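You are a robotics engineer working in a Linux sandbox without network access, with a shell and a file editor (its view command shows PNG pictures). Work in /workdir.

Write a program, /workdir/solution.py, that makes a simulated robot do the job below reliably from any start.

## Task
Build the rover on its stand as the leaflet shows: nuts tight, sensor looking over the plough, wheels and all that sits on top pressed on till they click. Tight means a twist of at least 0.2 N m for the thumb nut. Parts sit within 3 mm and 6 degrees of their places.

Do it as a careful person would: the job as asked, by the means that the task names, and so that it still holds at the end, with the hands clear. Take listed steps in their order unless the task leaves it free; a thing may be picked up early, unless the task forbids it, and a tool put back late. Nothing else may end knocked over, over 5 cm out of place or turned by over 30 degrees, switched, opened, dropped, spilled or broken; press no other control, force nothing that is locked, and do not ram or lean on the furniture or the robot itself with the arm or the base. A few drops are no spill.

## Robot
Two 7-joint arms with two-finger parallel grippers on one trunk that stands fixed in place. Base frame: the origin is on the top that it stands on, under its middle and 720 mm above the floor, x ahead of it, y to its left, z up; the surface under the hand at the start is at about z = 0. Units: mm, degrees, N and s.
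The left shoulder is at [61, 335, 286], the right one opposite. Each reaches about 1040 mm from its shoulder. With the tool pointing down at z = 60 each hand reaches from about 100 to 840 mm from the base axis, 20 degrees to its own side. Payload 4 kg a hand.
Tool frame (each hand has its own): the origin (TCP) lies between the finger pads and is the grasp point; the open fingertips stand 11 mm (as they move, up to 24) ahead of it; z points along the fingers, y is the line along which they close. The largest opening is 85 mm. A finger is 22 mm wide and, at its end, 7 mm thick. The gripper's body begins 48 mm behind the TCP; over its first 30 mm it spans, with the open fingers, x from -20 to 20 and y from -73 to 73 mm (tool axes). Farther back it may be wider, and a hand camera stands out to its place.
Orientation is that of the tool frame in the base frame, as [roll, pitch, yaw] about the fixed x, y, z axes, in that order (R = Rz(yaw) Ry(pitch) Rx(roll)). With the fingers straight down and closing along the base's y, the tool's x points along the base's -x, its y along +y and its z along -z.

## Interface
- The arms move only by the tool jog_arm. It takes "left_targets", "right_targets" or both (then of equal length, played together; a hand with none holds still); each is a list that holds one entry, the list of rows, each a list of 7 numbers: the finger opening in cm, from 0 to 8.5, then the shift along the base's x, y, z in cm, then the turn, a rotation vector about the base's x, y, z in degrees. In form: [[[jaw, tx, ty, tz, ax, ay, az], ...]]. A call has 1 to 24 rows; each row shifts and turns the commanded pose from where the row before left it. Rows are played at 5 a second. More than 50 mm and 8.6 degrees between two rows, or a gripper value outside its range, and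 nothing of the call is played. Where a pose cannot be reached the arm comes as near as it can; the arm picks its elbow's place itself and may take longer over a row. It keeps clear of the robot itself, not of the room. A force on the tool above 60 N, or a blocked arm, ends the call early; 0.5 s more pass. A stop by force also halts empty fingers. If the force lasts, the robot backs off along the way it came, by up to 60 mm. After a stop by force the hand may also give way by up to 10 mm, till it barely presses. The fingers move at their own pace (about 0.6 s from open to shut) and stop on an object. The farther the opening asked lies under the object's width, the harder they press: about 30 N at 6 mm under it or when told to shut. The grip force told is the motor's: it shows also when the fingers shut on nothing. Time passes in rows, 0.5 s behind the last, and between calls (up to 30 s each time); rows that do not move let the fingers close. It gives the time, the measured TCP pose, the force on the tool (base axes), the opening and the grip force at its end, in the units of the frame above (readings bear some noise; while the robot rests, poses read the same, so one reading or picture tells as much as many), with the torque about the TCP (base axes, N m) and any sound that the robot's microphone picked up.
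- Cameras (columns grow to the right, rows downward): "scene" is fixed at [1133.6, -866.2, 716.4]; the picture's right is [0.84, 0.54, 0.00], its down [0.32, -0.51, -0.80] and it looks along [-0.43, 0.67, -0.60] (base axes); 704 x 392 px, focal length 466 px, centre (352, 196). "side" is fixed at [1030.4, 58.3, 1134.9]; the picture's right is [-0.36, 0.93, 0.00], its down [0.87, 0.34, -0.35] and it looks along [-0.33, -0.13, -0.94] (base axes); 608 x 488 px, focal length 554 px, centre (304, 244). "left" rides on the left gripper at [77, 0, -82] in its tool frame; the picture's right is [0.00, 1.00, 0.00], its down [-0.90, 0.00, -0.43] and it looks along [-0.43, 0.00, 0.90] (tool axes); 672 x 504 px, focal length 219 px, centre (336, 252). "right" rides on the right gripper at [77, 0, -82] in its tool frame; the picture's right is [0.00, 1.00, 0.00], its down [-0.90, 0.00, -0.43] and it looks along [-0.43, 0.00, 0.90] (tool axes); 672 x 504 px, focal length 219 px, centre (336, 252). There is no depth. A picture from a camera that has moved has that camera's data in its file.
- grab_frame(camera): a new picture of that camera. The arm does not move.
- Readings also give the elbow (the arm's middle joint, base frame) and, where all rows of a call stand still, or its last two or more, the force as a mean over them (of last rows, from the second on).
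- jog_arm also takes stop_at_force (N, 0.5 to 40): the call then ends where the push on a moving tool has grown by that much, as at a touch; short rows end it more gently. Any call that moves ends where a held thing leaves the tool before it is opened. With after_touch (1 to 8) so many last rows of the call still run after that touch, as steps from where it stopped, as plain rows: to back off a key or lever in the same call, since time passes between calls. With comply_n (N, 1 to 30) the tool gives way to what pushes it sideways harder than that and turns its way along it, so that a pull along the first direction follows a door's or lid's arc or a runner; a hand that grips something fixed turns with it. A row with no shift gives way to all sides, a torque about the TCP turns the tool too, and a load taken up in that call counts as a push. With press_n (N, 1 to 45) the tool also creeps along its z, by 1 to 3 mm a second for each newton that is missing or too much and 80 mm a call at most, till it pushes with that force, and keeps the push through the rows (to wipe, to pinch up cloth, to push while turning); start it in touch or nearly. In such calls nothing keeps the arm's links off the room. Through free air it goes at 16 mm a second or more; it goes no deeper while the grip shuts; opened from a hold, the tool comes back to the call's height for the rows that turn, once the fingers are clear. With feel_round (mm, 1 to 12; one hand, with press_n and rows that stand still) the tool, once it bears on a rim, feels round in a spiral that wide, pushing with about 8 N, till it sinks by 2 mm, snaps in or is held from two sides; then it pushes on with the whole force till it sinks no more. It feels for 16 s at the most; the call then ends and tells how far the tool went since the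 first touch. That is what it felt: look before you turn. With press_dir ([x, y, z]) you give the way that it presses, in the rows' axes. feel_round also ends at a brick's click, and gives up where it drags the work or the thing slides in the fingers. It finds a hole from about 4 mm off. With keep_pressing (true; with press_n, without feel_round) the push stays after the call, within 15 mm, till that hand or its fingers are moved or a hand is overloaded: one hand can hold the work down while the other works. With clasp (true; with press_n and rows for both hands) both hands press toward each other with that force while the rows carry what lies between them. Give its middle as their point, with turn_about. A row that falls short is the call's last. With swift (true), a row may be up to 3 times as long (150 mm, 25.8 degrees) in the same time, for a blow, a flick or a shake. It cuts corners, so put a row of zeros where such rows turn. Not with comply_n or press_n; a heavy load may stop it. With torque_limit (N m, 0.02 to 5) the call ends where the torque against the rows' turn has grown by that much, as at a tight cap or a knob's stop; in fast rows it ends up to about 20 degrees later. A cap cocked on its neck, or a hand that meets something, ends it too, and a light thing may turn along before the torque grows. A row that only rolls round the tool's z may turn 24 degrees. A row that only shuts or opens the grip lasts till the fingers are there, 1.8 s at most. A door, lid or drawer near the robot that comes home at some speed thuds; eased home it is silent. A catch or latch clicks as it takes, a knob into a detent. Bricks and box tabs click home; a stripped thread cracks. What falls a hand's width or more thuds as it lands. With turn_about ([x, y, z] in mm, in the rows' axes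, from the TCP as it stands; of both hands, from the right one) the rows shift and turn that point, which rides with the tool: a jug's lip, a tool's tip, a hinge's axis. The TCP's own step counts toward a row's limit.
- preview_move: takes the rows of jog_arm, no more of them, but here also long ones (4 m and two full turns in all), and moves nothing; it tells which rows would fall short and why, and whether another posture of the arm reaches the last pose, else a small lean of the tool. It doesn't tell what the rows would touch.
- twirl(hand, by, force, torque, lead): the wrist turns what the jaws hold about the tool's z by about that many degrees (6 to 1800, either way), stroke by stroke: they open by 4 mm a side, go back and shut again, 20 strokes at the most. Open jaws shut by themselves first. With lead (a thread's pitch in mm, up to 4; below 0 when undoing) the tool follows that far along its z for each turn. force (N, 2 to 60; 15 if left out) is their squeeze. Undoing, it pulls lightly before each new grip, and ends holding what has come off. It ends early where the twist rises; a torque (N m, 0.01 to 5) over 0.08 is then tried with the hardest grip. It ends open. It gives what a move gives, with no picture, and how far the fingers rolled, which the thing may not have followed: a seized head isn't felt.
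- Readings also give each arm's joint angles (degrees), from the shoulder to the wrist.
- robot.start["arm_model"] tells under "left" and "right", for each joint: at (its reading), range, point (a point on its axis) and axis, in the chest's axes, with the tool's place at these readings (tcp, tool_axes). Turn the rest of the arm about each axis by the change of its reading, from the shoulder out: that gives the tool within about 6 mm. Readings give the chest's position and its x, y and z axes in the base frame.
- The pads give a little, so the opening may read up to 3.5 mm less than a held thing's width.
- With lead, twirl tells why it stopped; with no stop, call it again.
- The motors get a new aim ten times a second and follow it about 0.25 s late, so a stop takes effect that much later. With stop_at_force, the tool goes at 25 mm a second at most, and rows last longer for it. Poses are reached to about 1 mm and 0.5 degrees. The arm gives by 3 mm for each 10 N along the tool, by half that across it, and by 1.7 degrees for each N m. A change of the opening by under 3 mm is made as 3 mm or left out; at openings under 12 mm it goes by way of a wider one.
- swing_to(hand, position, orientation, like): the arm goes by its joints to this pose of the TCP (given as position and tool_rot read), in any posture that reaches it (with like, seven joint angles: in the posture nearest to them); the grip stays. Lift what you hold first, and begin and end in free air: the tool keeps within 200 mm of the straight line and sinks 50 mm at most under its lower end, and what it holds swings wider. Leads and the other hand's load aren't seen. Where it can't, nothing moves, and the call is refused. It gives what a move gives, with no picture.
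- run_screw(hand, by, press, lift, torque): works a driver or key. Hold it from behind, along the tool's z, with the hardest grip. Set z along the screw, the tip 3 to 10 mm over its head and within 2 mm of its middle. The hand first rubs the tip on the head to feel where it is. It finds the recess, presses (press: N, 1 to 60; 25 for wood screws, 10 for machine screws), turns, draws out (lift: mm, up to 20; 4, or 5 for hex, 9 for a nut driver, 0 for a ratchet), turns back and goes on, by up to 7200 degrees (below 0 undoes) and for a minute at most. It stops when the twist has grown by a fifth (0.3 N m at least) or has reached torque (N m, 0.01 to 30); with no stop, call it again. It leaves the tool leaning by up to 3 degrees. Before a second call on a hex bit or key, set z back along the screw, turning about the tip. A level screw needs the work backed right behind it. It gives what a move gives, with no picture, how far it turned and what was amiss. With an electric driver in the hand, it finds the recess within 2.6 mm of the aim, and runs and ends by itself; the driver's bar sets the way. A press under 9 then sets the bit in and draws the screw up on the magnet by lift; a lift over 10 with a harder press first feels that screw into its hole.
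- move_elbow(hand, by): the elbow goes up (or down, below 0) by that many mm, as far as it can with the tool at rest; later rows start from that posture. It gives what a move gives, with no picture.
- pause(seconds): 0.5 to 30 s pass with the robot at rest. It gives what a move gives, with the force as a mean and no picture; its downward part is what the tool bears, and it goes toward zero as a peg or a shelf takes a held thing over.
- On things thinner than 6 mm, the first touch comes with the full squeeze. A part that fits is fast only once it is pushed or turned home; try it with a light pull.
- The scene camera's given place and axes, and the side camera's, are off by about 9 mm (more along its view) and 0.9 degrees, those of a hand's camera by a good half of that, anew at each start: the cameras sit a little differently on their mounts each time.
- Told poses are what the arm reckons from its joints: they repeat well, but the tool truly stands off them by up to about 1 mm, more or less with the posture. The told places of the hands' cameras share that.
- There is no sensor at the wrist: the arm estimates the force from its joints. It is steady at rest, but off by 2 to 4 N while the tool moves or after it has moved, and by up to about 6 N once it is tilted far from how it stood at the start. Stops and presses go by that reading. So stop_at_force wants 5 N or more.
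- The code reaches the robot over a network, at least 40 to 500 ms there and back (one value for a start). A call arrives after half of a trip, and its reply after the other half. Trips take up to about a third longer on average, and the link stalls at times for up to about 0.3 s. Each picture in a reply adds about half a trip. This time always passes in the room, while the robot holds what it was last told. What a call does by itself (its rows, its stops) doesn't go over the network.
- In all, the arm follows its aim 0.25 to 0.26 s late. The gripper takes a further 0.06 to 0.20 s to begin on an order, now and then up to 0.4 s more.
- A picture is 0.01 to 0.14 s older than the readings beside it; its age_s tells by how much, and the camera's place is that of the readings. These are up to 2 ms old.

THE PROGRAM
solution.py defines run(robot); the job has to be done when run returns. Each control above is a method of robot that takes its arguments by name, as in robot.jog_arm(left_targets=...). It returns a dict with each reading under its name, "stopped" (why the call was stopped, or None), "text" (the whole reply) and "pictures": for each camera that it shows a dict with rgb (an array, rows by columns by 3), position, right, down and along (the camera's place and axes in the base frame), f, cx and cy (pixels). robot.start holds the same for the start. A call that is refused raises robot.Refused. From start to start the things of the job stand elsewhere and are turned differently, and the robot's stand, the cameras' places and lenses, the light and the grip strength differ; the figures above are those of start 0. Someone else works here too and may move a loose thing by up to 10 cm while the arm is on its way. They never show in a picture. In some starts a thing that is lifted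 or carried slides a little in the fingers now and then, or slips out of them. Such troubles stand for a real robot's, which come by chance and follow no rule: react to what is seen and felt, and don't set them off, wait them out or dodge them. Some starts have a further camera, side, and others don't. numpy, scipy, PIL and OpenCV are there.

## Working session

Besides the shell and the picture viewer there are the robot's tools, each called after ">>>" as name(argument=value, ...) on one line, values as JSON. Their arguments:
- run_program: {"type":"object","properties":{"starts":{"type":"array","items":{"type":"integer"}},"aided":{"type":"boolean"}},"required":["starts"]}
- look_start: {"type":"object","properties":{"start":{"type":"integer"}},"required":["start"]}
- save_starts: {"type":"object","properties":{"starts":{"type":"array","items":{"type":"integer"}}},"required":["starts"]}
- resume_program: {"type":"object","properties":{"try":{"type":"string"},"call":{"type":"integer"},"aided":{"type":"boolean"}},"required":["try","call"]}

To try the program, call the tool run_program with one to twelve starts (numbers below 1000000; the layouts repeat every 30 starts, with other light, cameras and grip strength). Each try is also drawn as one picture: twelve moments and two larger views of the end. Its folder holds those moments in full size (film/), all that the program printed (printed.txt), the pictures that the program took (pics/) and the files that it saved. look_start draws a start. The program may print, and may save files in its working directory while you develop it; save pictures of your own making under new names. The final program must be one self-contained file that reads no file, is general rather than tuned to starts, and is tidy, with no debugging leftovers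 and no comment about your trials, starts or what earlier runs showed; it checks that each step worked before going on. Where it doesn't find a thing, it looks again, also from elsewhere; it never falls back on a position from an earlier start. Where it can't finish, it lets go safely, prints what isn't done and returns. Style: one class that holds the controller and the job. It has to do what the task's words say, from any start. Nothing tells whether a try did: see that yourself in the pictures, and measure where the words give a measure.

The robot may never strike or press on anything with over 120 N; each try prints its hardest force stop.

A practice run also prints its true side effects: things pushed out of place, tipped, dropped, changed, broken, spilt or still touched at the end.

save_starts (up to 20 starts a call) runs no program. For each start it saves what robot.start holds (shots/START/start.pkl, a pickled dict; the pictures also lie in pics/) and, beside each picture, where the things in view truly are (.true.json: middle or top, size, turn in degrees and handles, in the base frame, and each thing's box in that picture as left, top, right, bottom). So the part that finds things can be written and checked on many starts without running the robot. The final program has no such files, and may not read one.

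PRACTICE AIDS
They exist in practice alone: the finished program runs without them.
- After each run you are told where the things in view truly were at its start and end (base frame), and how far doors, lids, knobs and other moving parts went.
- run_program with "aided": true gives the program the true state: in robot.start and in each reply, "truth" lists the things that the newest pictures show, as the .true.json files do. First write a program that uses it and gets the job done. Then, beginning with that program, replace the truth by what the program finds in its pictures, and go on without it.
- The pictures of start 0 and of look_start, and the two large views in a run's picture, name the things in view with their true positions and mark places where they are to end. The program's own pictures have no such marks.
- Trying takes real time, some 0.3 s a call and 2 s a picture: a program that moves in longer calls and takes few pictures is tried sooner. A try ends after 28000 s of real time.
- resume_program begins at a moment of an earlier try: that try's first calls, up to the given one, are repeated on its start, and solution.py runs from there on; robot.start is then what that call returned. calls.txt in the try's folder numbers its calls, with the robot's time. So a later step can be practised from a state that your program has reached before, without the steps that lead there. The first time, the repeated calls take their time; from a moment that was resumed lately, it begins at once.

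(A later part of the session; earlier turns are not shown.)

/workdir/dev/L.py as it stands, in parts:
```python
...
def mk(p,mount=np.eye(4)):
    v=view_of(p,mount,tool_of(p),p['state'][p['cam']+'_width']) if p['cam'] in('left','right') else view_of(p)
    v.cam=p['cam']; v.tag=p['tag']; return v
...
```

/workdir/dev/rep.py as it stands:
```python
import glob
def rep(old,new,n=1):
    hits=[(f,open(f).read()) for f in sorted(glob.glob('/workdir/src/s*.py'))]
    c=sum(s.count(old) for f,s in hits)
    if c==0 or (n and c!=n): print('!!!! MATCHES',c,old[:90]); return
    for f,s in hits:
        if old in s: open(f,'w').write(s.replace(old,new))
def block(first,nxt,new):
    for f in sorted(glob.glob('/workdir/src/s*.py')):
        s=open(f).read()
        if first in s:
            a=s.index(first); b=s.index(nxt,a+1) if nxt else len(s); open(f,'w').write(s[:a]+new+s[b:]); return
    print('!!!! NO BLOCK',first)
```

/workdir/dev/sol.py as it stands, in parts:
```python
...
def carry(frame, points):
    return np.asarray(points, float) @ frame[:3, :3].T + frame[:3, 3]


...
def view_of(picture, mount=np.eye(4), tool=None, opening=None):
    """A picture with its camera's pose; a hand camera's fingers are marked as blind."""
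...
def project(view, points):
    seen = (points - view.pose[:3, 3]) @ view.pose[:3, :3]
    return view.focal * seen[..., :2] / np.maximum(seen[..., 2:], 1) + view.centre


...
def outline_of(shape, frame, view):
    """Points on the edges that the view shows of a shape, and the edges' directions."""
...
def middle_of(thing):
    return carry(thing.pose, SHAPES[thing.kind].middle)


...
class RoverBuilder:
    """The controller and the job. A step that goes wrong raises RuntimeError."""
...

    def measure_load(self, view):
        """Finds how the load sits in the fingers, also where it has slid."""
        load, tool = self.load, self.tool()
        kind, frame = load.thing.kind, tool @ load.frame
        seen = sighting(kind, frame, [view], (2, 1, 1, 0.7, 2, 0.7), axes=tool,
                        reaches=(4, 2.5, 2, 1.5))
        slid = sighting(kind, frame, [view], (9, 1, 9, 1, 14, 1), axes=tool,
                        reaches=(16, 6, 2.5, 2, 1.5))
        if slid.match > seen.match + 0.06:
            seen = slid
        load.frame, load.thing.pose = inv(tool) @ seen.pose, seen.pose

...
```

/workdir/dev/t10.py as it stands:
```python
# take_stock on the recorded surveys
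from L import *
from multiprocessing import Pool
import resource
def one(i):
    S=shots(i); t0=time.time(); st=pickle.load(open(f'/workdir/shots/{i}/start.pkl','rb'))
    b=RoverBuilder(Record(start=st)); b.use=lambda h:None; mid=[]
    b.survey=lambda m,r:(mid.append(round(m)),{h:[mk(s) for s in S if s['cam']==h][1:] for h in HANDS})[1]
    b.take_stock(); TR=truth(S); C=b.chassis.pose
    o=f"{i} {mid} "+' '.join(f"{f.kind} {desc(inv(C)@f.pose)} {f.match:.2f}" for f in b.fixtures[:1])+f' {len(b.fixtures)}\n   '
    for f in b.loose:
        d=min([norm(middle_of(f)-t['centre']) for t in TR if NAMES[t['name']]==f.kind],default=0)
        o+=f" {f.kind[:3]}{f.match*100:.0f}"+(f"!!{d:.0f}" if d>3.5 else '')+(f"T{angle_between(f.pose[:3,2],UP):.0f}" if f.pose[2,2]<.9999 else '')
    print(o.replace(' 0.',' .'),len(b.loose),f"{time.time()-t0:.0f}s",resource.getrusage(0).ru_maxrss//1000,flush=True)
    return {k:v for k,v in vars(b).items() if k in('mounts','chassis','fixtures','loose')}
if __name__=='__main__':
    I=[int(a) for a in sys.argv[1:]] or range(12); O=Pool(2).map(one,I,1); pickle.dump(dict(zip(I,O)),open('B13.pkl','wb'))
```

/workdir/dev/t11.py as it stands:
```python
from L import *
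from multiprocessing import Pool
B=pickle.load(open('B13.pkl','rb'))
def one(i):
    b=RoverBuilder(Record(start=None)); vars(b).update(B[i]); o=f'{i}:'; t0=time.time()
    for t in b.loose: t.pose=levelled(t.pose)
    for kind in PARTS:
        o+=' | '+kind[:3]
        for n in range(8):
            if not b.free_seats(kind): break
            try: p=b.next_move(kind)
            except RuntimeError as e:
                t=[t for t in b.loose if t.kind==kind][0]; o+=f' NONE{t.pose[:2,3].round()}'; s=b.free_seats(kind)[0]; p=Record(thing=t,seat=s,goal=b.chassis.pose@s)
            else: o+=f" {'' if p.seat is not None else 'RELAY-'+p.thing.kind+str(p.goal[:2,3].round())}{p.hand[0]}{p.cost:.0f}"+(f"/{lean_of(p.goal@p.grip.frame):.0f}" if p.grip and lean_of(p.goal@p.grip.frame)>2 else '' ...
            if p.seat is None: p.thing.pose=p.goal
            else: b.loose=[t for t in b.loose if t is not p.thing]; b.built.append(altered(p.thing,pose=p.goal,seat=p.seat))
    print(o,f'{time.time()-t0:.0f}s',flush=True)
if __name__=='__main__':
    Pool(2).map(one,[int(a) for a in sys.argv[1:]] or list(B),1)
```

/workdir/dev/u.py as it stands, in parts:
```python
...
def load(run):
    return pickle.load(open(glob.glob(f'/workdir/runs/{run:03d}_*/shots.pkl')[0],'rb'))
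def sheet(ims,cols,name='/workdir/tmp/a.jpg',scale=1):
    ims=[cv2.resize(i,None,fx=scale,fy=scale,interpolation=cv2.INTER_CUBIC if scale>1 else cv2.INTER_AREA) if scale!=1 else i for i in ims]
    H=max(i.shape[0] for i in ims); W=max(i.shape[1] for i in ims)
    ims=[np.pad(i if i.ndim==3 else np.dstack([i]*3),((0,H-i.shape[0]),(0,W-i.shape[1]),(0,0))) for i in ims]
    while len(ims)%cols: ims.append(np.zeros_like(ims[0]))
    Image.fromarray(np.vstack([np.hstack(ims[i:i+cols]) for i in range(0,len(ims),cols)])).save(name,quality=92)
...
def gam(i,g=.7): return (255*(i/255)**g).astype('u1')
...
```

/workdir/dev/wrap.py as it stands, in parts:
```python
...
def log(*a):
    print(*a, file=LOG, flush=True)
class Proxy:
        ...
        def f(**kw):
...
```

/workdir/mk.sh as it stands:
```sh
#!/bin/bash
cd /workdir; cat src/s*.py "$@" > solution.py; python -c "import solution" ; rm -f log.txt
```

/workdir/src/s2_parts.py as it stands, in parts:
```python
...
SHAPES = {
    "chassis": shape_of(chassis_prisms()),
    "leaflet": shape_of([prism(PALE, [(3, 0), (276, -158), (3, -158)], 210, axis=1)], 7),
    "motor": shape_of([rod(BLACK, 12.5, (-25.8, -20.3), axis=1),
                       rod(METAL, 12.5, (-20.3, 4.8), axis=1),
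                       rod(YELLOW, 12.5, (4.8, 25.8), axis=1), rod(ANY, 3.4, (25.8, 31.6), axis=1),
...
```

View /workdir/runs/014_start7/film.png

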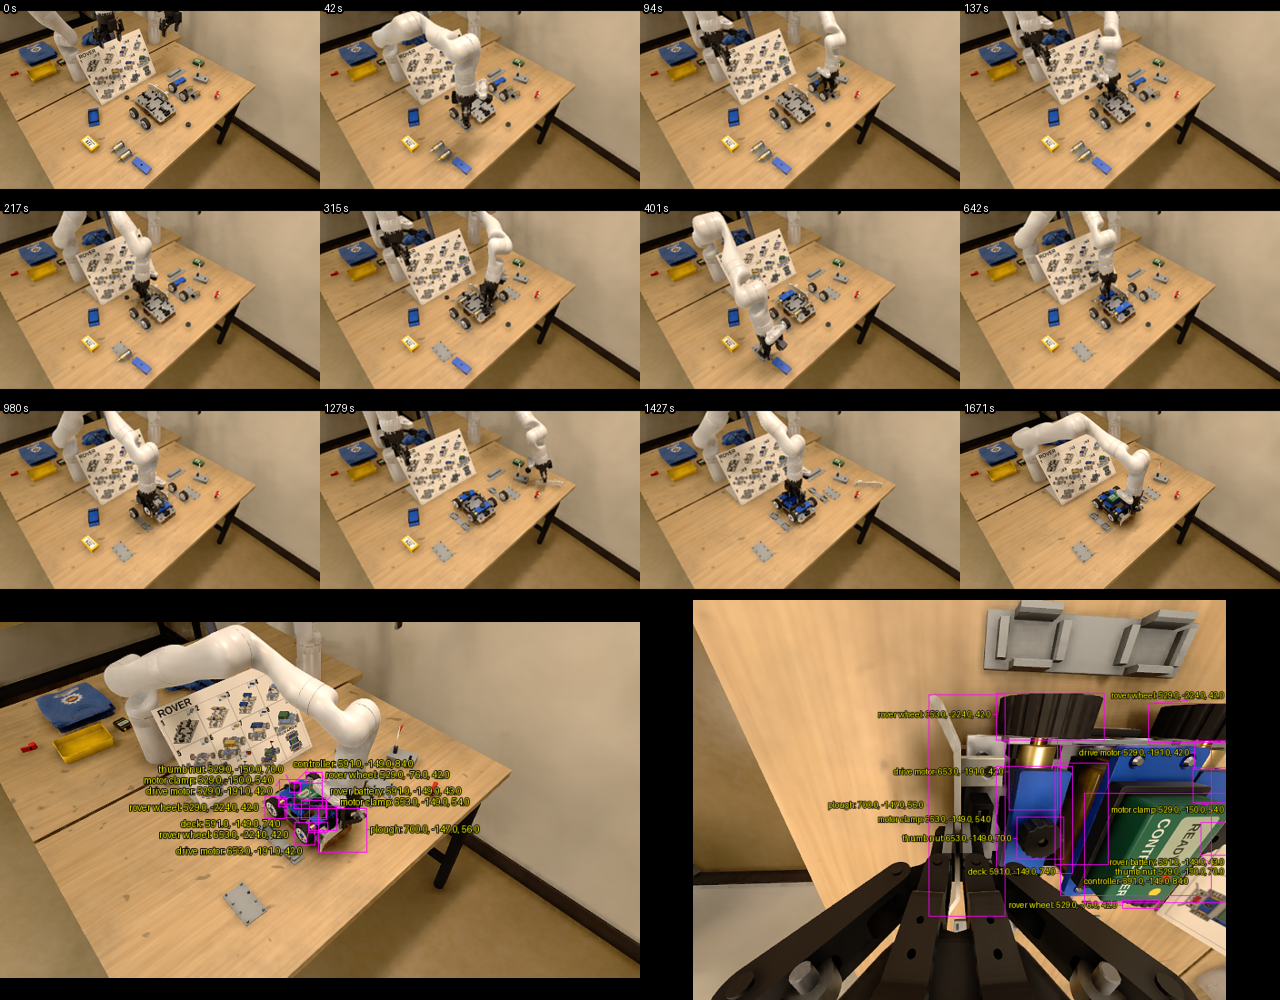

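```bash
cd /workdir; sed -n 25,30p /tmp/ps.txt
wc runs/014_start7/log.txt; sed -e 's/measure_load/L/; s/the force on the tool changed by as much as was /TOUCH/; s/jog_arm //; s/^ *//' runs/014_start7/log.txt | awk '/^@/{n++} n==1||n==5||n==7||n==10||n>=15' | cut -c1-170
```

```text
USER       PID %CPU %MEM    VSZ   RSS TTY      STAT START   TIME COMMAND
USER       PID %CPU %MEM    VSZ   RSS TTY      STAT START   TIME COMMAND
  294  4166 25703 runs/014_start7/log.txt
@24 t49.8 motor: motor from [626.5  91.1  16. ] to [ 528.6 -118.6   42.7] left cost 1 lean 0/0 w25 open 41/41 SEAT
pick #28 motor 0.50 [0.8 0.0 -0.0|0.1 -0.0 -0.7] truth[-0.5 -1.2  0. ]
L #40 motor 0.52 [-1.0 -0.8 0.5|-0.0 -0.3 -0.1] truth[-1.3 -0.4  0.3]
L #40 motor 0.60 [-2.3 -0.7 1.8|-0.0 -1.0 -0.2] truth[-1.2 -1.7  1.6]
rover #40 0.52 [0.9 0.6 -0.4|-0.0 0.1 0.0]
L #43 motor 0.55 [-0.1 0.4 0.2|-0.0 -0.2 0.2] truth[-1.1 -1.9  1.7]
L #43 motor 0.58 [-0.9 0.4 1.0|-0.0 -0.8 0.4] truth[-1.1 -2.6  2.6]
rover #43 0.57 [1.3 0.4 -0.7|-0.0 0.1 0.1]
#47 t114.7 {'stop_at_force': 6} off [2.0 0.3 15.0|-0.1 -0.1 -0.0] F [-0.2, -0.4, 0.5] w 24.9 stopped in row 8 (left hand): the force on the t  
#48 t120.5 {'press_n': 10, 'feel_round': 3} off [2.2 4.3 -2.6|1.1 0.8 -0.3] F [-0.6, 0.1, 1.5] w 24.4 stopped in row 6 (left hand): it sank and bears   
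L #49 motor 0.45 [0.1 -0.1 -0.1|-0.0 -0.2 -0.1] truth[-0.9 -2.7  1.6]
L #49 motor 0.48 [2.6 -0.0 -2.5|0.0 1.3 -0.1] truth[-0.9 -0.2 -0.8]
rover #49 0.57 [1.6 1.1 -0.7|0.0 0.1 -0.3]
L #51 motor 0.59 [-0.2 -0.3 -0.0|-0.0 0.0 -0.1] truth[-0.9 -2.5  2.5]
L #51 motor 0.59 [-0.2 -0.2 -0.0|-0.0 0.0 -0.1] truth[-0.9 -2.5  2.5]
rover #51 0.57 [1.5 1.2 -0.6|0.0 0.1 -0.3]
L #54 motor 0.58 [0.1 0.2 0.2|-0.0 0.0 0.0] truth[-1.2 -2.9  2.3]
L #54 motor 0.58 [-0.9 0.3 1.2|-0.0 -0.6 0.0] truth[-1.2 -3.8  3.3]
rover #54 0.57 [1.4 1.1 -0.8|0.1 0.1 -0.3]
#58 t131.1 {'stop_at_force': 6} off [2.1 1.3 14.6|-0.2 -0.2 -0.4] F [-0.9, -0.2, 0.9] w 24.4 stopped in row 8 (left hand): the force on the t  
#59 t137.3 {'press_n': 10, 'feel_round': 3} off [2.2 4.1 -2.8|1.5 0.5 -0.6] F [-1.3, -0.3, 2.1] w 24.4 stopped in row 6 (left hand): it sank and bears   
L #60 motor 0.48 [-0.0 -0.0 -0.2|-0.0 -0.2 -0.0] truth[-0.9 -2.7  1.7]
L #60 motor 0.54 [2.7 0.1 -2.7|0.0 1.5 0.0] truth[-0.9  0.  -0.9]
rover #60 0.58 [1.3 1.2 -0.7|0.0 0.2 -0.4]
L #62 motor 0.61 [-0.1 0.2 -0.0|-0.0 0.0 0.0] truth[-0.8 -2.4  2.2]
L #62 motor 0.61 [-0.1 0.2 -0.1|-0.0 -0.0 0.1] truth[-0.8 -2.3  2.1]
rover #62 0.57 [1.3 1.0 -0.5|0.1 0.1 -0.4]
L #65 motor 0.57 [0.2 -0.3 0.2|-0.0 0.1 -0.1] truth[-1.4 -2.9  2.2]
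L #65 motor 0.57 [-0.5 -0.3 0.9|-0.0 -0.3 -0.2] truth[-1.3 -3.6  3. ]
rover #65 0.57 [1.5 1.0 -0.7|0.0 0.2 -0.4]
#69 t147.6 {'stop_at_force': 6} off [1.9 1.0 14.7|-0.0 -0.3 -0.5] F [-0.5, 2.1, 2.5] w 24.4 stopped in row 6 (left hand): the force on the t  
#70 t164.9 {'press_n': 10, 'feel_round': 3} off [1.7 2.3 -1.8|0.7 0.4 -0.2] F [1.0, -0.4, 0.8] w 24.4 stopped in row 6 (left hand): it sank and bears   
L #71 motor 0.25 [-0.5 0.0 -0.2|0.0 -0.1 0.0] truth[-0.3 -3.4  3.8]
L #71 motor 0.54 [1.8 0.0 -3.9|0.0 -4.1 -0.1] truth[-0.4 -1.2  0.1]
rover #71 0.57 [1.4 0.7 -0.6|0.0 0.1 0.1]
mount #75 motor 0.55 [-0.5 -0.0 -0.3|-0.1 -0.1 0.2] truth[ 0.5 -0.1  0.1]
@159 t328.1 clamp: clamp from [539.  107.4   0.1] to [ 528.7 -150.1   45. ] right cost 4 lean 0/0 w34 open 50/50 SEAT
pick #163 clamp 0.70 [-0.9 0.2 -0.0|-0.0 -0.0 -0.2] truth[ 0.9  0.4 -0.1]
L #175 clamp 0.36 [-1.5 0.8 0.3|0.0 2.0 -0.1] truth[ 0.5 -0.4 -2.6]
L #175 clamp 0.62 [-1.5 0.7 3.1|0.1 4.6 -0.0] truth[ 0.4 -0.3  0.3]
rover #175 0.58 [-0.7 0.1 -0.2|-0.1 0.0 -0.0]
L #178 clamp 0.62 [-0.4 -0.0 -0.1|0.0 -0.2 -0.0] truth[ 0.7 -0.9  0.1]
L #178 clamp 0.62 [-0.5 -0.0 -0.1|0.1 -0.2 -0.0] truth[ 0.7 -1.   0.1]
rover #178 0.61 [-0.7 0.7 0.2|-0.0 0.0 -0.0]
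L #183 clamp 0.67 [-0.1 -0.0 0.1|0.0 -0.1 0.0] truth[ 0.6 -1.2  0.5]
L #183 clamp 0.69 [-0.8 -0.1 0.1|0.2 -2.6 0.0] truth[ 0.6 -2.   0.4]
rover #183 0.61 [-0.6 0.6 0.0|-0.1 -0.0 -0.0]
mount #187 clamp 0.72 [-0.6 -0.1 -0.4|0.0 -0.4 0.0] truth[ 0.6 -0.5  0.4]
@213 t435.2 nut: nut from [ 422.9 -221.1   -0. ] to [ 528.7 -150.1   63. ] right cost 0 lean 0/0 w28 open 44/44 SEAT
pick #216 nut 0.66 [0.0 0.5 -0.0|-0.0 -0.0 -0.1] truth[ 0.1 -0.4  0.6]
L #228 nut 0.36 [-0.8 -0.1 -0.1|-0.0 0.1 -0.0] truth[ 0.7 -0.3  0.9]
L #228 nut 0.26 [-0.4 -0.1 0.5|-0.0 -18.0 -0.0] truth[ 0.4 -0.5  1.5]
rover #228 0.60 [-0.6 0.9 0.3|0.1 0.0 0.0]
L #231 nut 0.43 [-0.1 0.2 0.0|-0.0 0.2 -0.0] truth[ 0.4 -0.2  0.3]
L #231 nut 0.47 [-0.2 0.2 0.5|0.0 2.9 -0.0] truth[ 0.5 -0.1  0.8]
rover #231 0.57 [-0.5 0.8 0.1|0.1 0.1 0.0]
#235 t471.7 {'stop_at_force': 6} off [-0.9 0.4 5.9|0.4 -0.1 -0.3] F [-0.7, -0.7, 2.0] w 28.4 stopped in row 8 (right hand): the force on the   
L #236 nut 0.46 [0.3 -0.0 0.1|-0.0 0.2 -0.0] truth[-0.  -0.4 -0.2]
L #236 nut 0.46 [0.6 0.0 -0.2|0.0 3.6 0.0] truth[-0.3 -0.5 -0.4]
rover #236 0.58 [-0.5 0.8 0.2|0.2 0.1 0.0]
#241 t526.1 twirl {'by': 720} off [528.7, -148.8, 94.1] F [2.4, -0.5, 0.6] w 41.6 None  720.0
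#242 t584.4 twirl {'by': 720} off [528.4, -149.2, 92.7] F [-0.1, -0.7, -0.1] w 41.1 None  720.0
#243 t642.4 twirl {'by': 720} off [528.0, -149.3, 90.2] F [1.3, 0.5, 0.0] w 41.1 None  720.0
#244 t665.0 twirl {'by': 720} off [527.8, -148.2, 90.3] F [-1.5, -1.6, 1.0] w 41.1 the twist at the wrist rose to the torque asked   43.0
mount #248 nut 0.61 [0.2 0.1 -0.5|-0.2 0.0 0.0] truth[ 0.5 -0.6 -0.1]
@303 t950.2 wheel: wheel from [ 655.4 -271.6   32.8] to [ 652.8 -223.8   42.7] right cost 5 lean 0/0 w57.6 open 73.6/73.6 SEAT
pick #306 wheel 0.72 [-0.1 -0.1 -0.0|-0.1 0.0 0.2] truth[-0.3  1.2  0.2]
L #318 wheel 0.64 [0.7 -0.6 -0.0|0.0 -0.2 -0.1] truth[-0.1  1.1  0.2]
L #318 wheel 0.64 [0.8 -0.6 -0.1|0.1 -0.2 -0.1] truth[-0.1  1.1  0.2]
rover #318 0.63 [-0.2 -0.1 0.2|-0.1 0.2 -1.1]
L #321 wheel 0.49 [-0.7 -0.1 -0.2|0.0 0.0 -0.0] truth[0.1 0.5 0.1]
L #321 wheel 0.49 [-0.7 -0.1 -0.1|0.1 0.0 -0.0] truth[0.1 0.5 0.1]
rover #321 0.57 [-0.3 -0.1 0.2|-0.0 0.1 -1.1]
#325 t990.3 {'stop_at_force': 6} off [-1.4 -12.3 -0.8|0.3 -0.0 -1.0] F [0.4, -0.5, 0.6] w 57.6 stopped in row 5 (right hand): the force on the   
#326 t1002.5 {'press_n': 25, 'feel_round': 3} off [0.9 0.2 0.1|-1.5 0.3 0.2] F [1.3, -1.5, -2.0] w 57.6 stopped in row 6 (right hand): it sank and bears HEARD snap 
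L #327 wheel 0.40 [0.1 -0.2 0.0|0.0 0.4 -0.0] truth[ 0.5  1.  -0.8]
L #327 wheel 0.41 [0.2 -0.2 0.0|0.1 0.6 -0.0] truth[ 0.5  0.8 -0.8]
rover #327 0.55 [-0.1 0.2 -0.1|-0.0 0.1 0.9]
mount #331 wheel 0.66 [-0.7 -0.7 -0.0|0.5 0.3 -0.8] truth[ 0.7  0.7 -0.5]
@471 t1284.4 wheel: wheel from [656.3  16.9  32.4] to [528.5 -76.2  42.7] left cost 6 lean 1/1 w57.6 open 73.6/73.6 SEAT
pick #474 wheel 0.60 [0.3 0.4 -0.0|-0.2 0.0 -0.4] truth[ 0.3 -1.8  0.6]
L #486 wheel 0.57 [-0.6 -0.5 -0.1|0.0 0.1 -0.1] truth[-0.5 -1.5  0.8]
L #486 wheel 0.57 [-0.6 -0.5 -0.1|0.0 0.0 -0.1] truth[-0.5 -1.5  0.8]
rover #486 0.52 [1.2 1.1 -0.6|0.1 -0.0 -0.9]
L #489 wheel 0.57 [-0.0 0.0 -0.6|0.0 0.3 -0.0] truth[-1.3 -1.7  1. ]
L #489 wheel 0.57 [0.2 0.0 -0.8|0.0 0.2 -0.1] truth[-1.3 -1.5  0.7]
rover #489 0.49 [1.6 1.0 -0.4|0.1 -0.1 -0.8]
#493 t1319.3 {'stop_at_force': 6} off [1.7 3.1 -0.6|0.4 -0.3 -0.6] F [-0.2, 0.5, 1.0] w 57.6 stopped in row 11 (left hand): the force on the   
#494 t1323.6 {'press_n': 25, 'feel_round': 3} off [1.3 0.5 -0.6|0.8 0.2 0.1] F [-0.8, 1.4, 0.1] w 57.6 stopped in row 6 (left hand): it sank and bears  HEARD snap 
L #495 wheel 0.52 [0.2 0.0 0.1|0.0 0.3 0.1] truth[-0.9 -1.6  0.9]
L #495 wheel 0.53 [1.3 0.0 -0.5|0.1 1.4 0.2] truth[-0.9 -0.5  0.4]
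rover #495 0.50 [0.9 0.2 -0.5|0.0 -0.2 0.1]
mount #499 wheel 0.55 [0.7 0.2 -1.5|-1.5 -0.1 -0.3] truth[-0.9 -1.6  1.4]
@499 t1329.1 battery: battery from [ 555.  -536.2    0.4] to [ 590.7 -150.    30.6] right cost 8 lean 1/0 w44 open 60/50 SEAT
pick #503 battery 0.70 [0.1 0.2 -0.0|0.0 -0.0 -0.2] truth[-0.1  0.7 -0.8]
L #515 battery 0.59 [-0.8 -0.9 0.7|-0.1 0.2 -0.1] truth[0.5 0.6 0.2]
L #515 battery 0.60 [-1.1 -0.9 1.5|-0.1 0.4 -0.3] truth[0.5 0.9 1. ]
rover #515 0.58 [-0.6 -0.8 0.3|-0.1 -0.0 0.1]
L #518 battery 0.63 [0.2 0.2 0.5|0.0 -0.1 -0.1] truth[0.2 0.6 0.5]
L #518 battery 0.64 [0.2 0.2 0.8|0.1 0.0 -0.1] truth[0.2 0.7 0.8]
rover #518 0.49 [-0.2 -0.7 0.6|-0.0 -0.3 0.2]
#522 t1369.4 {'stop_at_force': 6} off [0.4 -0.8 10.3|0.0 -0.6 0.2] F [-1.9, -0.2, -1.2] w 44.0 stopped in row 8 (right hand): the force on the   
#523 t1374.4 {'press_n': 10, 'feel_round': 3} off [-1.3 -0.4 -1.5|0.0 0.2 0.0] F [-0.9, -1.4, 0.6] w 44.0 stopped in row 6 (right hand): it sank and bears  
L #524 battery 0.73 [0.2 0.4 -0.1|-0.0 -0.0 -0.0] truth[0.2 0.2 0.3]
L #524 battery 0.74 [0.2 0.4 -0.2|-0.0 -0.0 -0.1] truth[0.2 0.2 0.3]
rover #524 0.46 [-0.3 -0.2 0.2|0.1 -0.1 0.2]
mount #528 battery 0.76 [-0.2 0.6 -0.9|0.9 -0.5 -0.2] truth[-0.1 -0.3 -0.3]
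@528 t1379.6 deck: deck from [ 414.4 -436.6    0.5] to [ 590.7 -150.    66.4] right cost 1 lean 0/0 w55 open 71/71 SEAT
pick #531 deck 0.66 [0.0 -0.2 -0.1|-0.1 -0.3 -0.0] truth[0.5 0.8 0.5]
L #542 deck 0.53 [-0.9 -0.6 0.1|-0.1 0.5 0.2] truth[ 1.  -0.4 -0.1]
L #542 deck 0.53 [-1.0 -0.6 0.1|-0.3 0.5 0.2] truth[ 1.  -0.4 -0.1]
rover #542 0.59 [-0.7 -0.5 0.2|-0.1 -0.0 0.1]
L #545 deck 0.48 [0.3 0.0 0.0|0.0 -0.0 -0.1] truth[ 0.9 -0.2  0.3]
L #545 deck 0.47 [0.4 0.0 -0.3|0.0 -0.1 -0.1] truth[ 0.9 -0.2 -0. ]
rover #545 0.51 [-0.2 -0.4 0.6|-0.0 -0.2 0.2]
#549 t1417.2 {'stop_at_force': 6} off [-0.2 -0.1 1.5|0.0 -0.2 0.2] F [-1.9, -1.6, 1.6] w 54.8 stopped in row 7 (right hand): the force on the   
#550 t1426.5 {'press_n': 25, 'feel_round': 3} off [0.2 0.5 0.1|-0.2 0.1 0.7] F [-0.3, -1.5, 1.4] w 54.8 stopped in row 6 (right hand): it sank and bears HEARD snap 
L #551 deck 0.47 [0.0 0.2 0.2|-0.1 0.5 0.1] truth[-0.1 -0.6  0.6]
L #551 deck 0.45 [1.5 -0.6 -3.0|-0.4 2.2 -0.3] truth[ 0.7 -2.1 -2.6]
rover #551 0.47 [0.7 0.6 0.7|-0.1 -0.2 0.8]
mount #555 deck 0.60 [-0.4 -0.4 -0.6|-0.5 0.1 -0.1] truth[ 0.3 -0.3  0.4]
@555 t1431.7 controller: controller from [494.9 350.8  -1. ] to [ 590.7 -150.    72.6] left cost 5 lean 12/12 w46 open 62/62 SEAT
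pick #559 controller 0.64 [0.3 1.1 -0.1|-0.0 -0.1 0.5] truth[ 0.6 -1.4  0.8]
L #569 controller 0.68 [-0.4 -0.4 0.8|0.2 -0.2 -0.2] truth[0.9 1.  1.4]
L #569 controller 0.70 [-0.7 -0.4 1.3|0.4 -0.4 -0.2] truth[0.9 1.4 1.8]
rover #569 0.47 [-0.0 0.9 -0.2|0.0 0.0 0.6]
L #572 controller 0.65 [0.1 0.1 0.1|0.1 -0.1 0.1] truth[0.2 1.1 1.6]
L #572 controller 0.65 [0.0 0.1 0.1|0.2 -0.1 0.1] truth[0.2 1.1 1.6]
rover #572 0.41 [0.2 1.2 0.1|0.0 -0.0 0.7]
#576 t1474.7 {'stop_at_force': 6} off [-0.1 -0.2 4.7|0.1 -0.1 0.5] F [-0.8, -1.7, -2.5] w 46.0 stopped in row 8 (left hand): the force on the t  
#577 t1485.6 {'press_n': 25, 'feel_round': 3} off [0.4 -0.7 -2.3|0.1 0.4 0.2] F [-1.8, -1.5, -0.1] w 46.0 stopped in row 6 (left hand): it sank and bears  HEARD snap 
L #578 controller 0.61 [0.4 -0.2 -0.3|0.0 0.5 -0.4] truth[-0.   0.2  1.2]
L #578 controller 0.63 [1.5 -0.0 -1.7|-0.0 1.1 -0.1] truth[-0.2 -1.1  0.1]
rover #578 0.41 [0.4 1.0 0.0|-0.1 -0.1 0.4]
mount #582 controller 0.56 [0.2 0.4 1.1|0.7 -0.3 -1.3] truth[-0.2 -1.5 -2. ]
@582 t1490.7 plough: plough from [765.3 304.7   0. ] to [412.5  10.    0. ] left cost 17 lean 12/12 w4 open 20/20 TABLE
pick #585 plough 0.62 [0.6 1.4 0.1|0.1 0.2 -0.1] truth[ 0.4 -1.4  0.7]
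L #597 plough 0.70 [0.5 -0.5 -0.2|0.1 0.6 -0.4] truth[-1.3  0.6 -0.7]
L #597 plough 0.69 [0.6 -0.5 -0.4|0.1 0.8 -0.4] truth[-1.3  0.7 -0.9]
#599 t1532.0 {'stop_at_force': 5} off [1.1 -0.8 0.6|-0.0 0.3 -0.1] F [-2.7, -0.8, 0.6] w 4.0 stopped in row 7 (left hand): the force on the t  
@601 t1535.2 plough: plough from [412.5  10.    0. ] to [ 707.6 -149.8   19.7] right cost 14 lean 0/0 w4 open 20/12 SEAT
pick #606 plough 0.75 [-1.7 -0.5 0.0|-0.2 0.1 -0.3] truth[0.7 0.5 0.8]
L #618 plough 0.66 [1.8 0.8 0.4|-0.1 0.3 0.0] truth[ 0.7  0.  -0.3]
L #618 plough 0.76 [2.1 0.9 0.8|-0.2 0.3 -0.1] truth[0.9 0.3 0.1]
rover #618 0.56 [0.6 -0.6 -0.1|-0.1 -0.0 0.3]
L #621 plough 0.75 [-0.8 0.1 -0.7|-0.2 -0.2 0.0] truth[ 0.3 -0.3  0.1]
L #621 plough 0.76 [-0.7 0.1 -1.0|-0.3 -0.2 0.0] truth[ 0.3 -0.2 -0.3]
rover #621 0.46 [0.7 -0.3 0.4|-0.1 -0.1 0.2]
#625 t1580.2 {'stop_at_force': 6} off [0.9 0.5 7.3|-0.5 0.0 0.3] F [0.7, -1.5, 3.3] w 4.0 stopped in row 9 (right hand): the force on the   
#626 t1588.4 {'press_n': 25, 'feel_round': 3} off [-0.3 -1.0 7.8|0.0 -1.2 0.0] F [-0.2, -3.0, 2.7] w 4.0 stopped in row 6 (right hand): it sank and bears  
L #627 plough 0.73 [0.2 0.3 -0.1|-0.0 -0.0 -0.0] truth[ 0.9 -0.   0.4]
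L #627 plough 0.74 [0.2 0.2 -0.2|-0.2 -0.2 0.0] truth[ 0.8 -0.   0.2]
rover #627 0.45 [-0.2 -1.3 0.6|0.0 -0.1 -0.2]
L #629 plough 0.75 [-0.1 -0.4 0.1|-0.1 0.0 -0.0] truth[ 1.  -0.3  0.5]
L #629 plough 0.75 [-0.1 -0.4 0.1|-0.1 -0.0 0.0] truth[ 1.  -0.3  0.5]
rover #629 0.49 [-0.3 -1.1 0.0|-0.0 -0.1 -0.0]
L #632 plough 0.75 [0.0 -0.0 -0.1|-0.1 -0.2 -0.0] truth[ 1.2 -0.2  0.1]
L #632 plough 0.75 [0.1 -0.0 -0.2|-0.1 -0.2 -0.0] truth[ 1.2 -0.1  0. ]
rover #632 0.49 [-0.2 -1.3 0.4|-0.1 -0.1 -0.1]
#636 t1600.1 {'stop_at_force': 6} off [-0.1 -0.8 7.7|0.2 0.1 0.1] F [-1.4, -2.1, 2.1] w 4.0 stopped in row 9 (right hand): the force on the   
#637 t1617.5 {'press_n': 25, 'feel_round': 3} off [-0.5 1.9 6.9|-0.2 4.1 0.9] F [-0.2, -1.5, 6.0] w 4.0 None  
L #638 plough 0.77 [-0.1 0.2 0.1|-0.1 -0.2 0.2] truth[ 0.4 -0.1 -0.1]
L #638 plough 0.77 [-0.1 0.2 0.2|-0.1 -0.3 0.2] truth[ 0.4 -0.1 -0.1]
rover #638 0.48 [0.5 -0.1 0.5|0.1 -0.1 0.4]
L #640 plough 0.75 [-0.1 -0.2 0.0|0.1 0.1 -0.1] truth[ 0.8  0.3 -0.1]
L #640 plough 0.75 [-0.1 -0.2 -0.0|0.1 0.1 -0.1] truth[ 0.8  0.3 -0.1]
rover #640 0.48 [0.1 -0.2 -0.2|-0.1 -0.1 0.7]
L #643 plough 0.75 [0.2 0.0 0.1|0.0 0.1 -0.1] truth[0.3 0.7 0.2]
L #643 plough 0.74 [0.2 -0.0 0.1|0.0 0.0 -0.0] truth[0.3 0.7 0.2]
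rover #643 0.46 [0.6 -0.6 0.3|-0.1 -0.1 0.5]
#647 t1628.7 {'stop_at_force': 6} off [0.9 0.5 7.4|-0.1 -0.4 0.3] F [0.2, -1.7, 1.8] w 4.0 stopped in row 9 (right hand): the force on the   
#648 t1639.4 {'press_n': 25, 'feel_round': 3} off [-0.4 -1.4 7.7|0.5 -1.3 -0.1] F [0.8, -0.5, 1.7] w 4.0 stopped in row 6 (right hand): it sank and bears  
L #649 plough 0.74 [-0.5 0.0 -0.3|0.0 -0.1 -0.0] truth[ 0.8 -0.1  0.3]
L #649 plough 0.74 [-0.4 -0.1 -0.6|0.3 0.0 0.0] truth[ 0.7 -0.  -0. ]
rover #649 0.46 [-0.3 -0.9 0.6|0.1 -0.1 -0.3]
L #651 plough 0.76 [0.4 0.4 0.6|0.1 0.3 -0.0] truth[ 0.9 -0.  -0.4]
L #651 plough 0.76 [0.3 0.4 0.9|0.1 0.3 -0.0] truth[ 0.9 -0.1 -0.1]
rover #651 0.49 [-0.7 -1.2 -0.2|-0.0 -0.1 -0.1]
L #654 plough 0.74 [0.0 -0.5 -0.2|0.0 0.1 -0.1] truth[1.4 0.3 0.2]
L #654 plough 0.74 [0.0 -0.5 -0.3|-0.0 0.1 -0.1] truth[1.3 0.3 0.1]
rover #654 0.47 [-0.3 -1.2 0.4|0.1 -0.1 -0.2]
#658 t1651.0 {'stop_at_force': 6} off [-0.2 -1.8 7.5|-0.2 -0.1 -0.4] F [-1.2, -1.6, 1.1] w 4.0 stopped in row 10 (right hand): the force on the  
#659 t1668.4 {'press_n': 25, 'feel_round': 3} off [-0.6 0.4 6.9|-1.0 4.3 0.9] F [-1.7, -4.1, 8.4] w 4.4 None  
L #660 plough 0.77 [-0.5 0.2 0.1|0.1 -0.6 0.7] truth[ 0.5 -0.4 -0.3]
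L #660 plough 0.79 [-0.6 0.1 0.1|0.1 -0.8 0.8] truth[ 0.4 -0.4 -0.2]
rover #660 0.48 [-0.0 0.1 0.4|0.1 -0.1 0.1]
>>> 661 plough: the plough doesn't go into its seat
>>> 661 built 15 t 1670.4 real 1719 cpu 90 MB 358
```

```bash
cd /workdir/dev; cat >> L.py <<'E'
import json
from PIL import Image
class Run:
    def __init__(s,name):
        s.d=glob.glob(f'/workdir/runs/{name}')[0]; vars(s).update(pickle.load(open(s.d+'/log.pkl','rb'))); s.V={v['n']:v for v in s.views}
    def view(s,n):
        m=s.V[n]; f=f"{s.d}/pics/{n:03d}_{m['hand']}"; p=json.load(open(f+'.json')); p['rgb']=np.array(Image.open(f+'.png').convert('RGB'))
        v=view_of(p,m['mount'],m['tool'],m['width']); v.tool=m['tool']; v.truth=m['truth']; v.n=n; v.width=m['width']; v.hand=m['hand']; return v
    def at(s,n): return [f for f in s.fits if f['n']==n]
    def builder(s,n):
        b=RoverBuilder(Record(start=None)); vars(b).update([c for k,c in s.cks if k<=n][-1]); return b
def zoom(v,things,p,w=160,size=640,mask=True):
    c=project(v,np.array(p,float)); sc=size/w; M=np.array([[sc,0,size/2-sc*c[0]],[0,sc,size/2-sc*c[1]]])
    im=cv2.warpAffine(gam(np.clip(v.image,0,255).astype('u1'),.7),M,(size,size),flags=cv2.INTER_CUBIC)
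    if mask:
        m=cv2.warpAffine(v.open*255,M,(size,size))>127; im[m^np.roll(m,1,0)|m^np.roll(m,1,1)]=(0,128,255)
    for (k,T),col in zip(things,[(0,255,0),(255,0,0),(255,0,255)]*9):
        for q in project(v,carry(T,outline_of(SHAPES[k] if isinstance(k,str) else k,T,v)[0])): cv2.circle(im,tuple((M@[*q,1]).round().astype(int).tolist()),1,col,-1)
    return im
E
cat > t9.py <<'E'
from L import *
r=Run('014_start7'); out=[]
for n,w in((43,130),(49,130),(228,100),(627,260),(638,260),(321,220)):
    v=r.view(n); f=r.at(n)[0]; out.append(zoom(v,[(f['kind'],f['pose'])],middle_of(Record(**f)),w))
sheet(out,3,scale=.9)
E
python t9.py
```

```text
Traceback (most recent call last):
  File "/workdir/dev/t9.py", line 4, in <module>
    v=r.view(n); f=r.at(n)[0]; out.append(zoom(v,[(f['kind'],f['pose'])],middle_of(Record(**f)),w))
  File "/workdir/dev/L.py", line 34, in view
    m=s.V[n]; f=f"{s.d}/pics/{n:03d}_{m['hand']}"; p=json.load(open(f+'.json')); p['rgb']=np.array(Image.open(f+'.png').convert('RGB'))
                                                               ~~~~^^^^^^^^^^^
FileNotFoundError: [Errno 2] No such file or directory: '/workdir/runs/014_start7/pics/043_left.json'
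```

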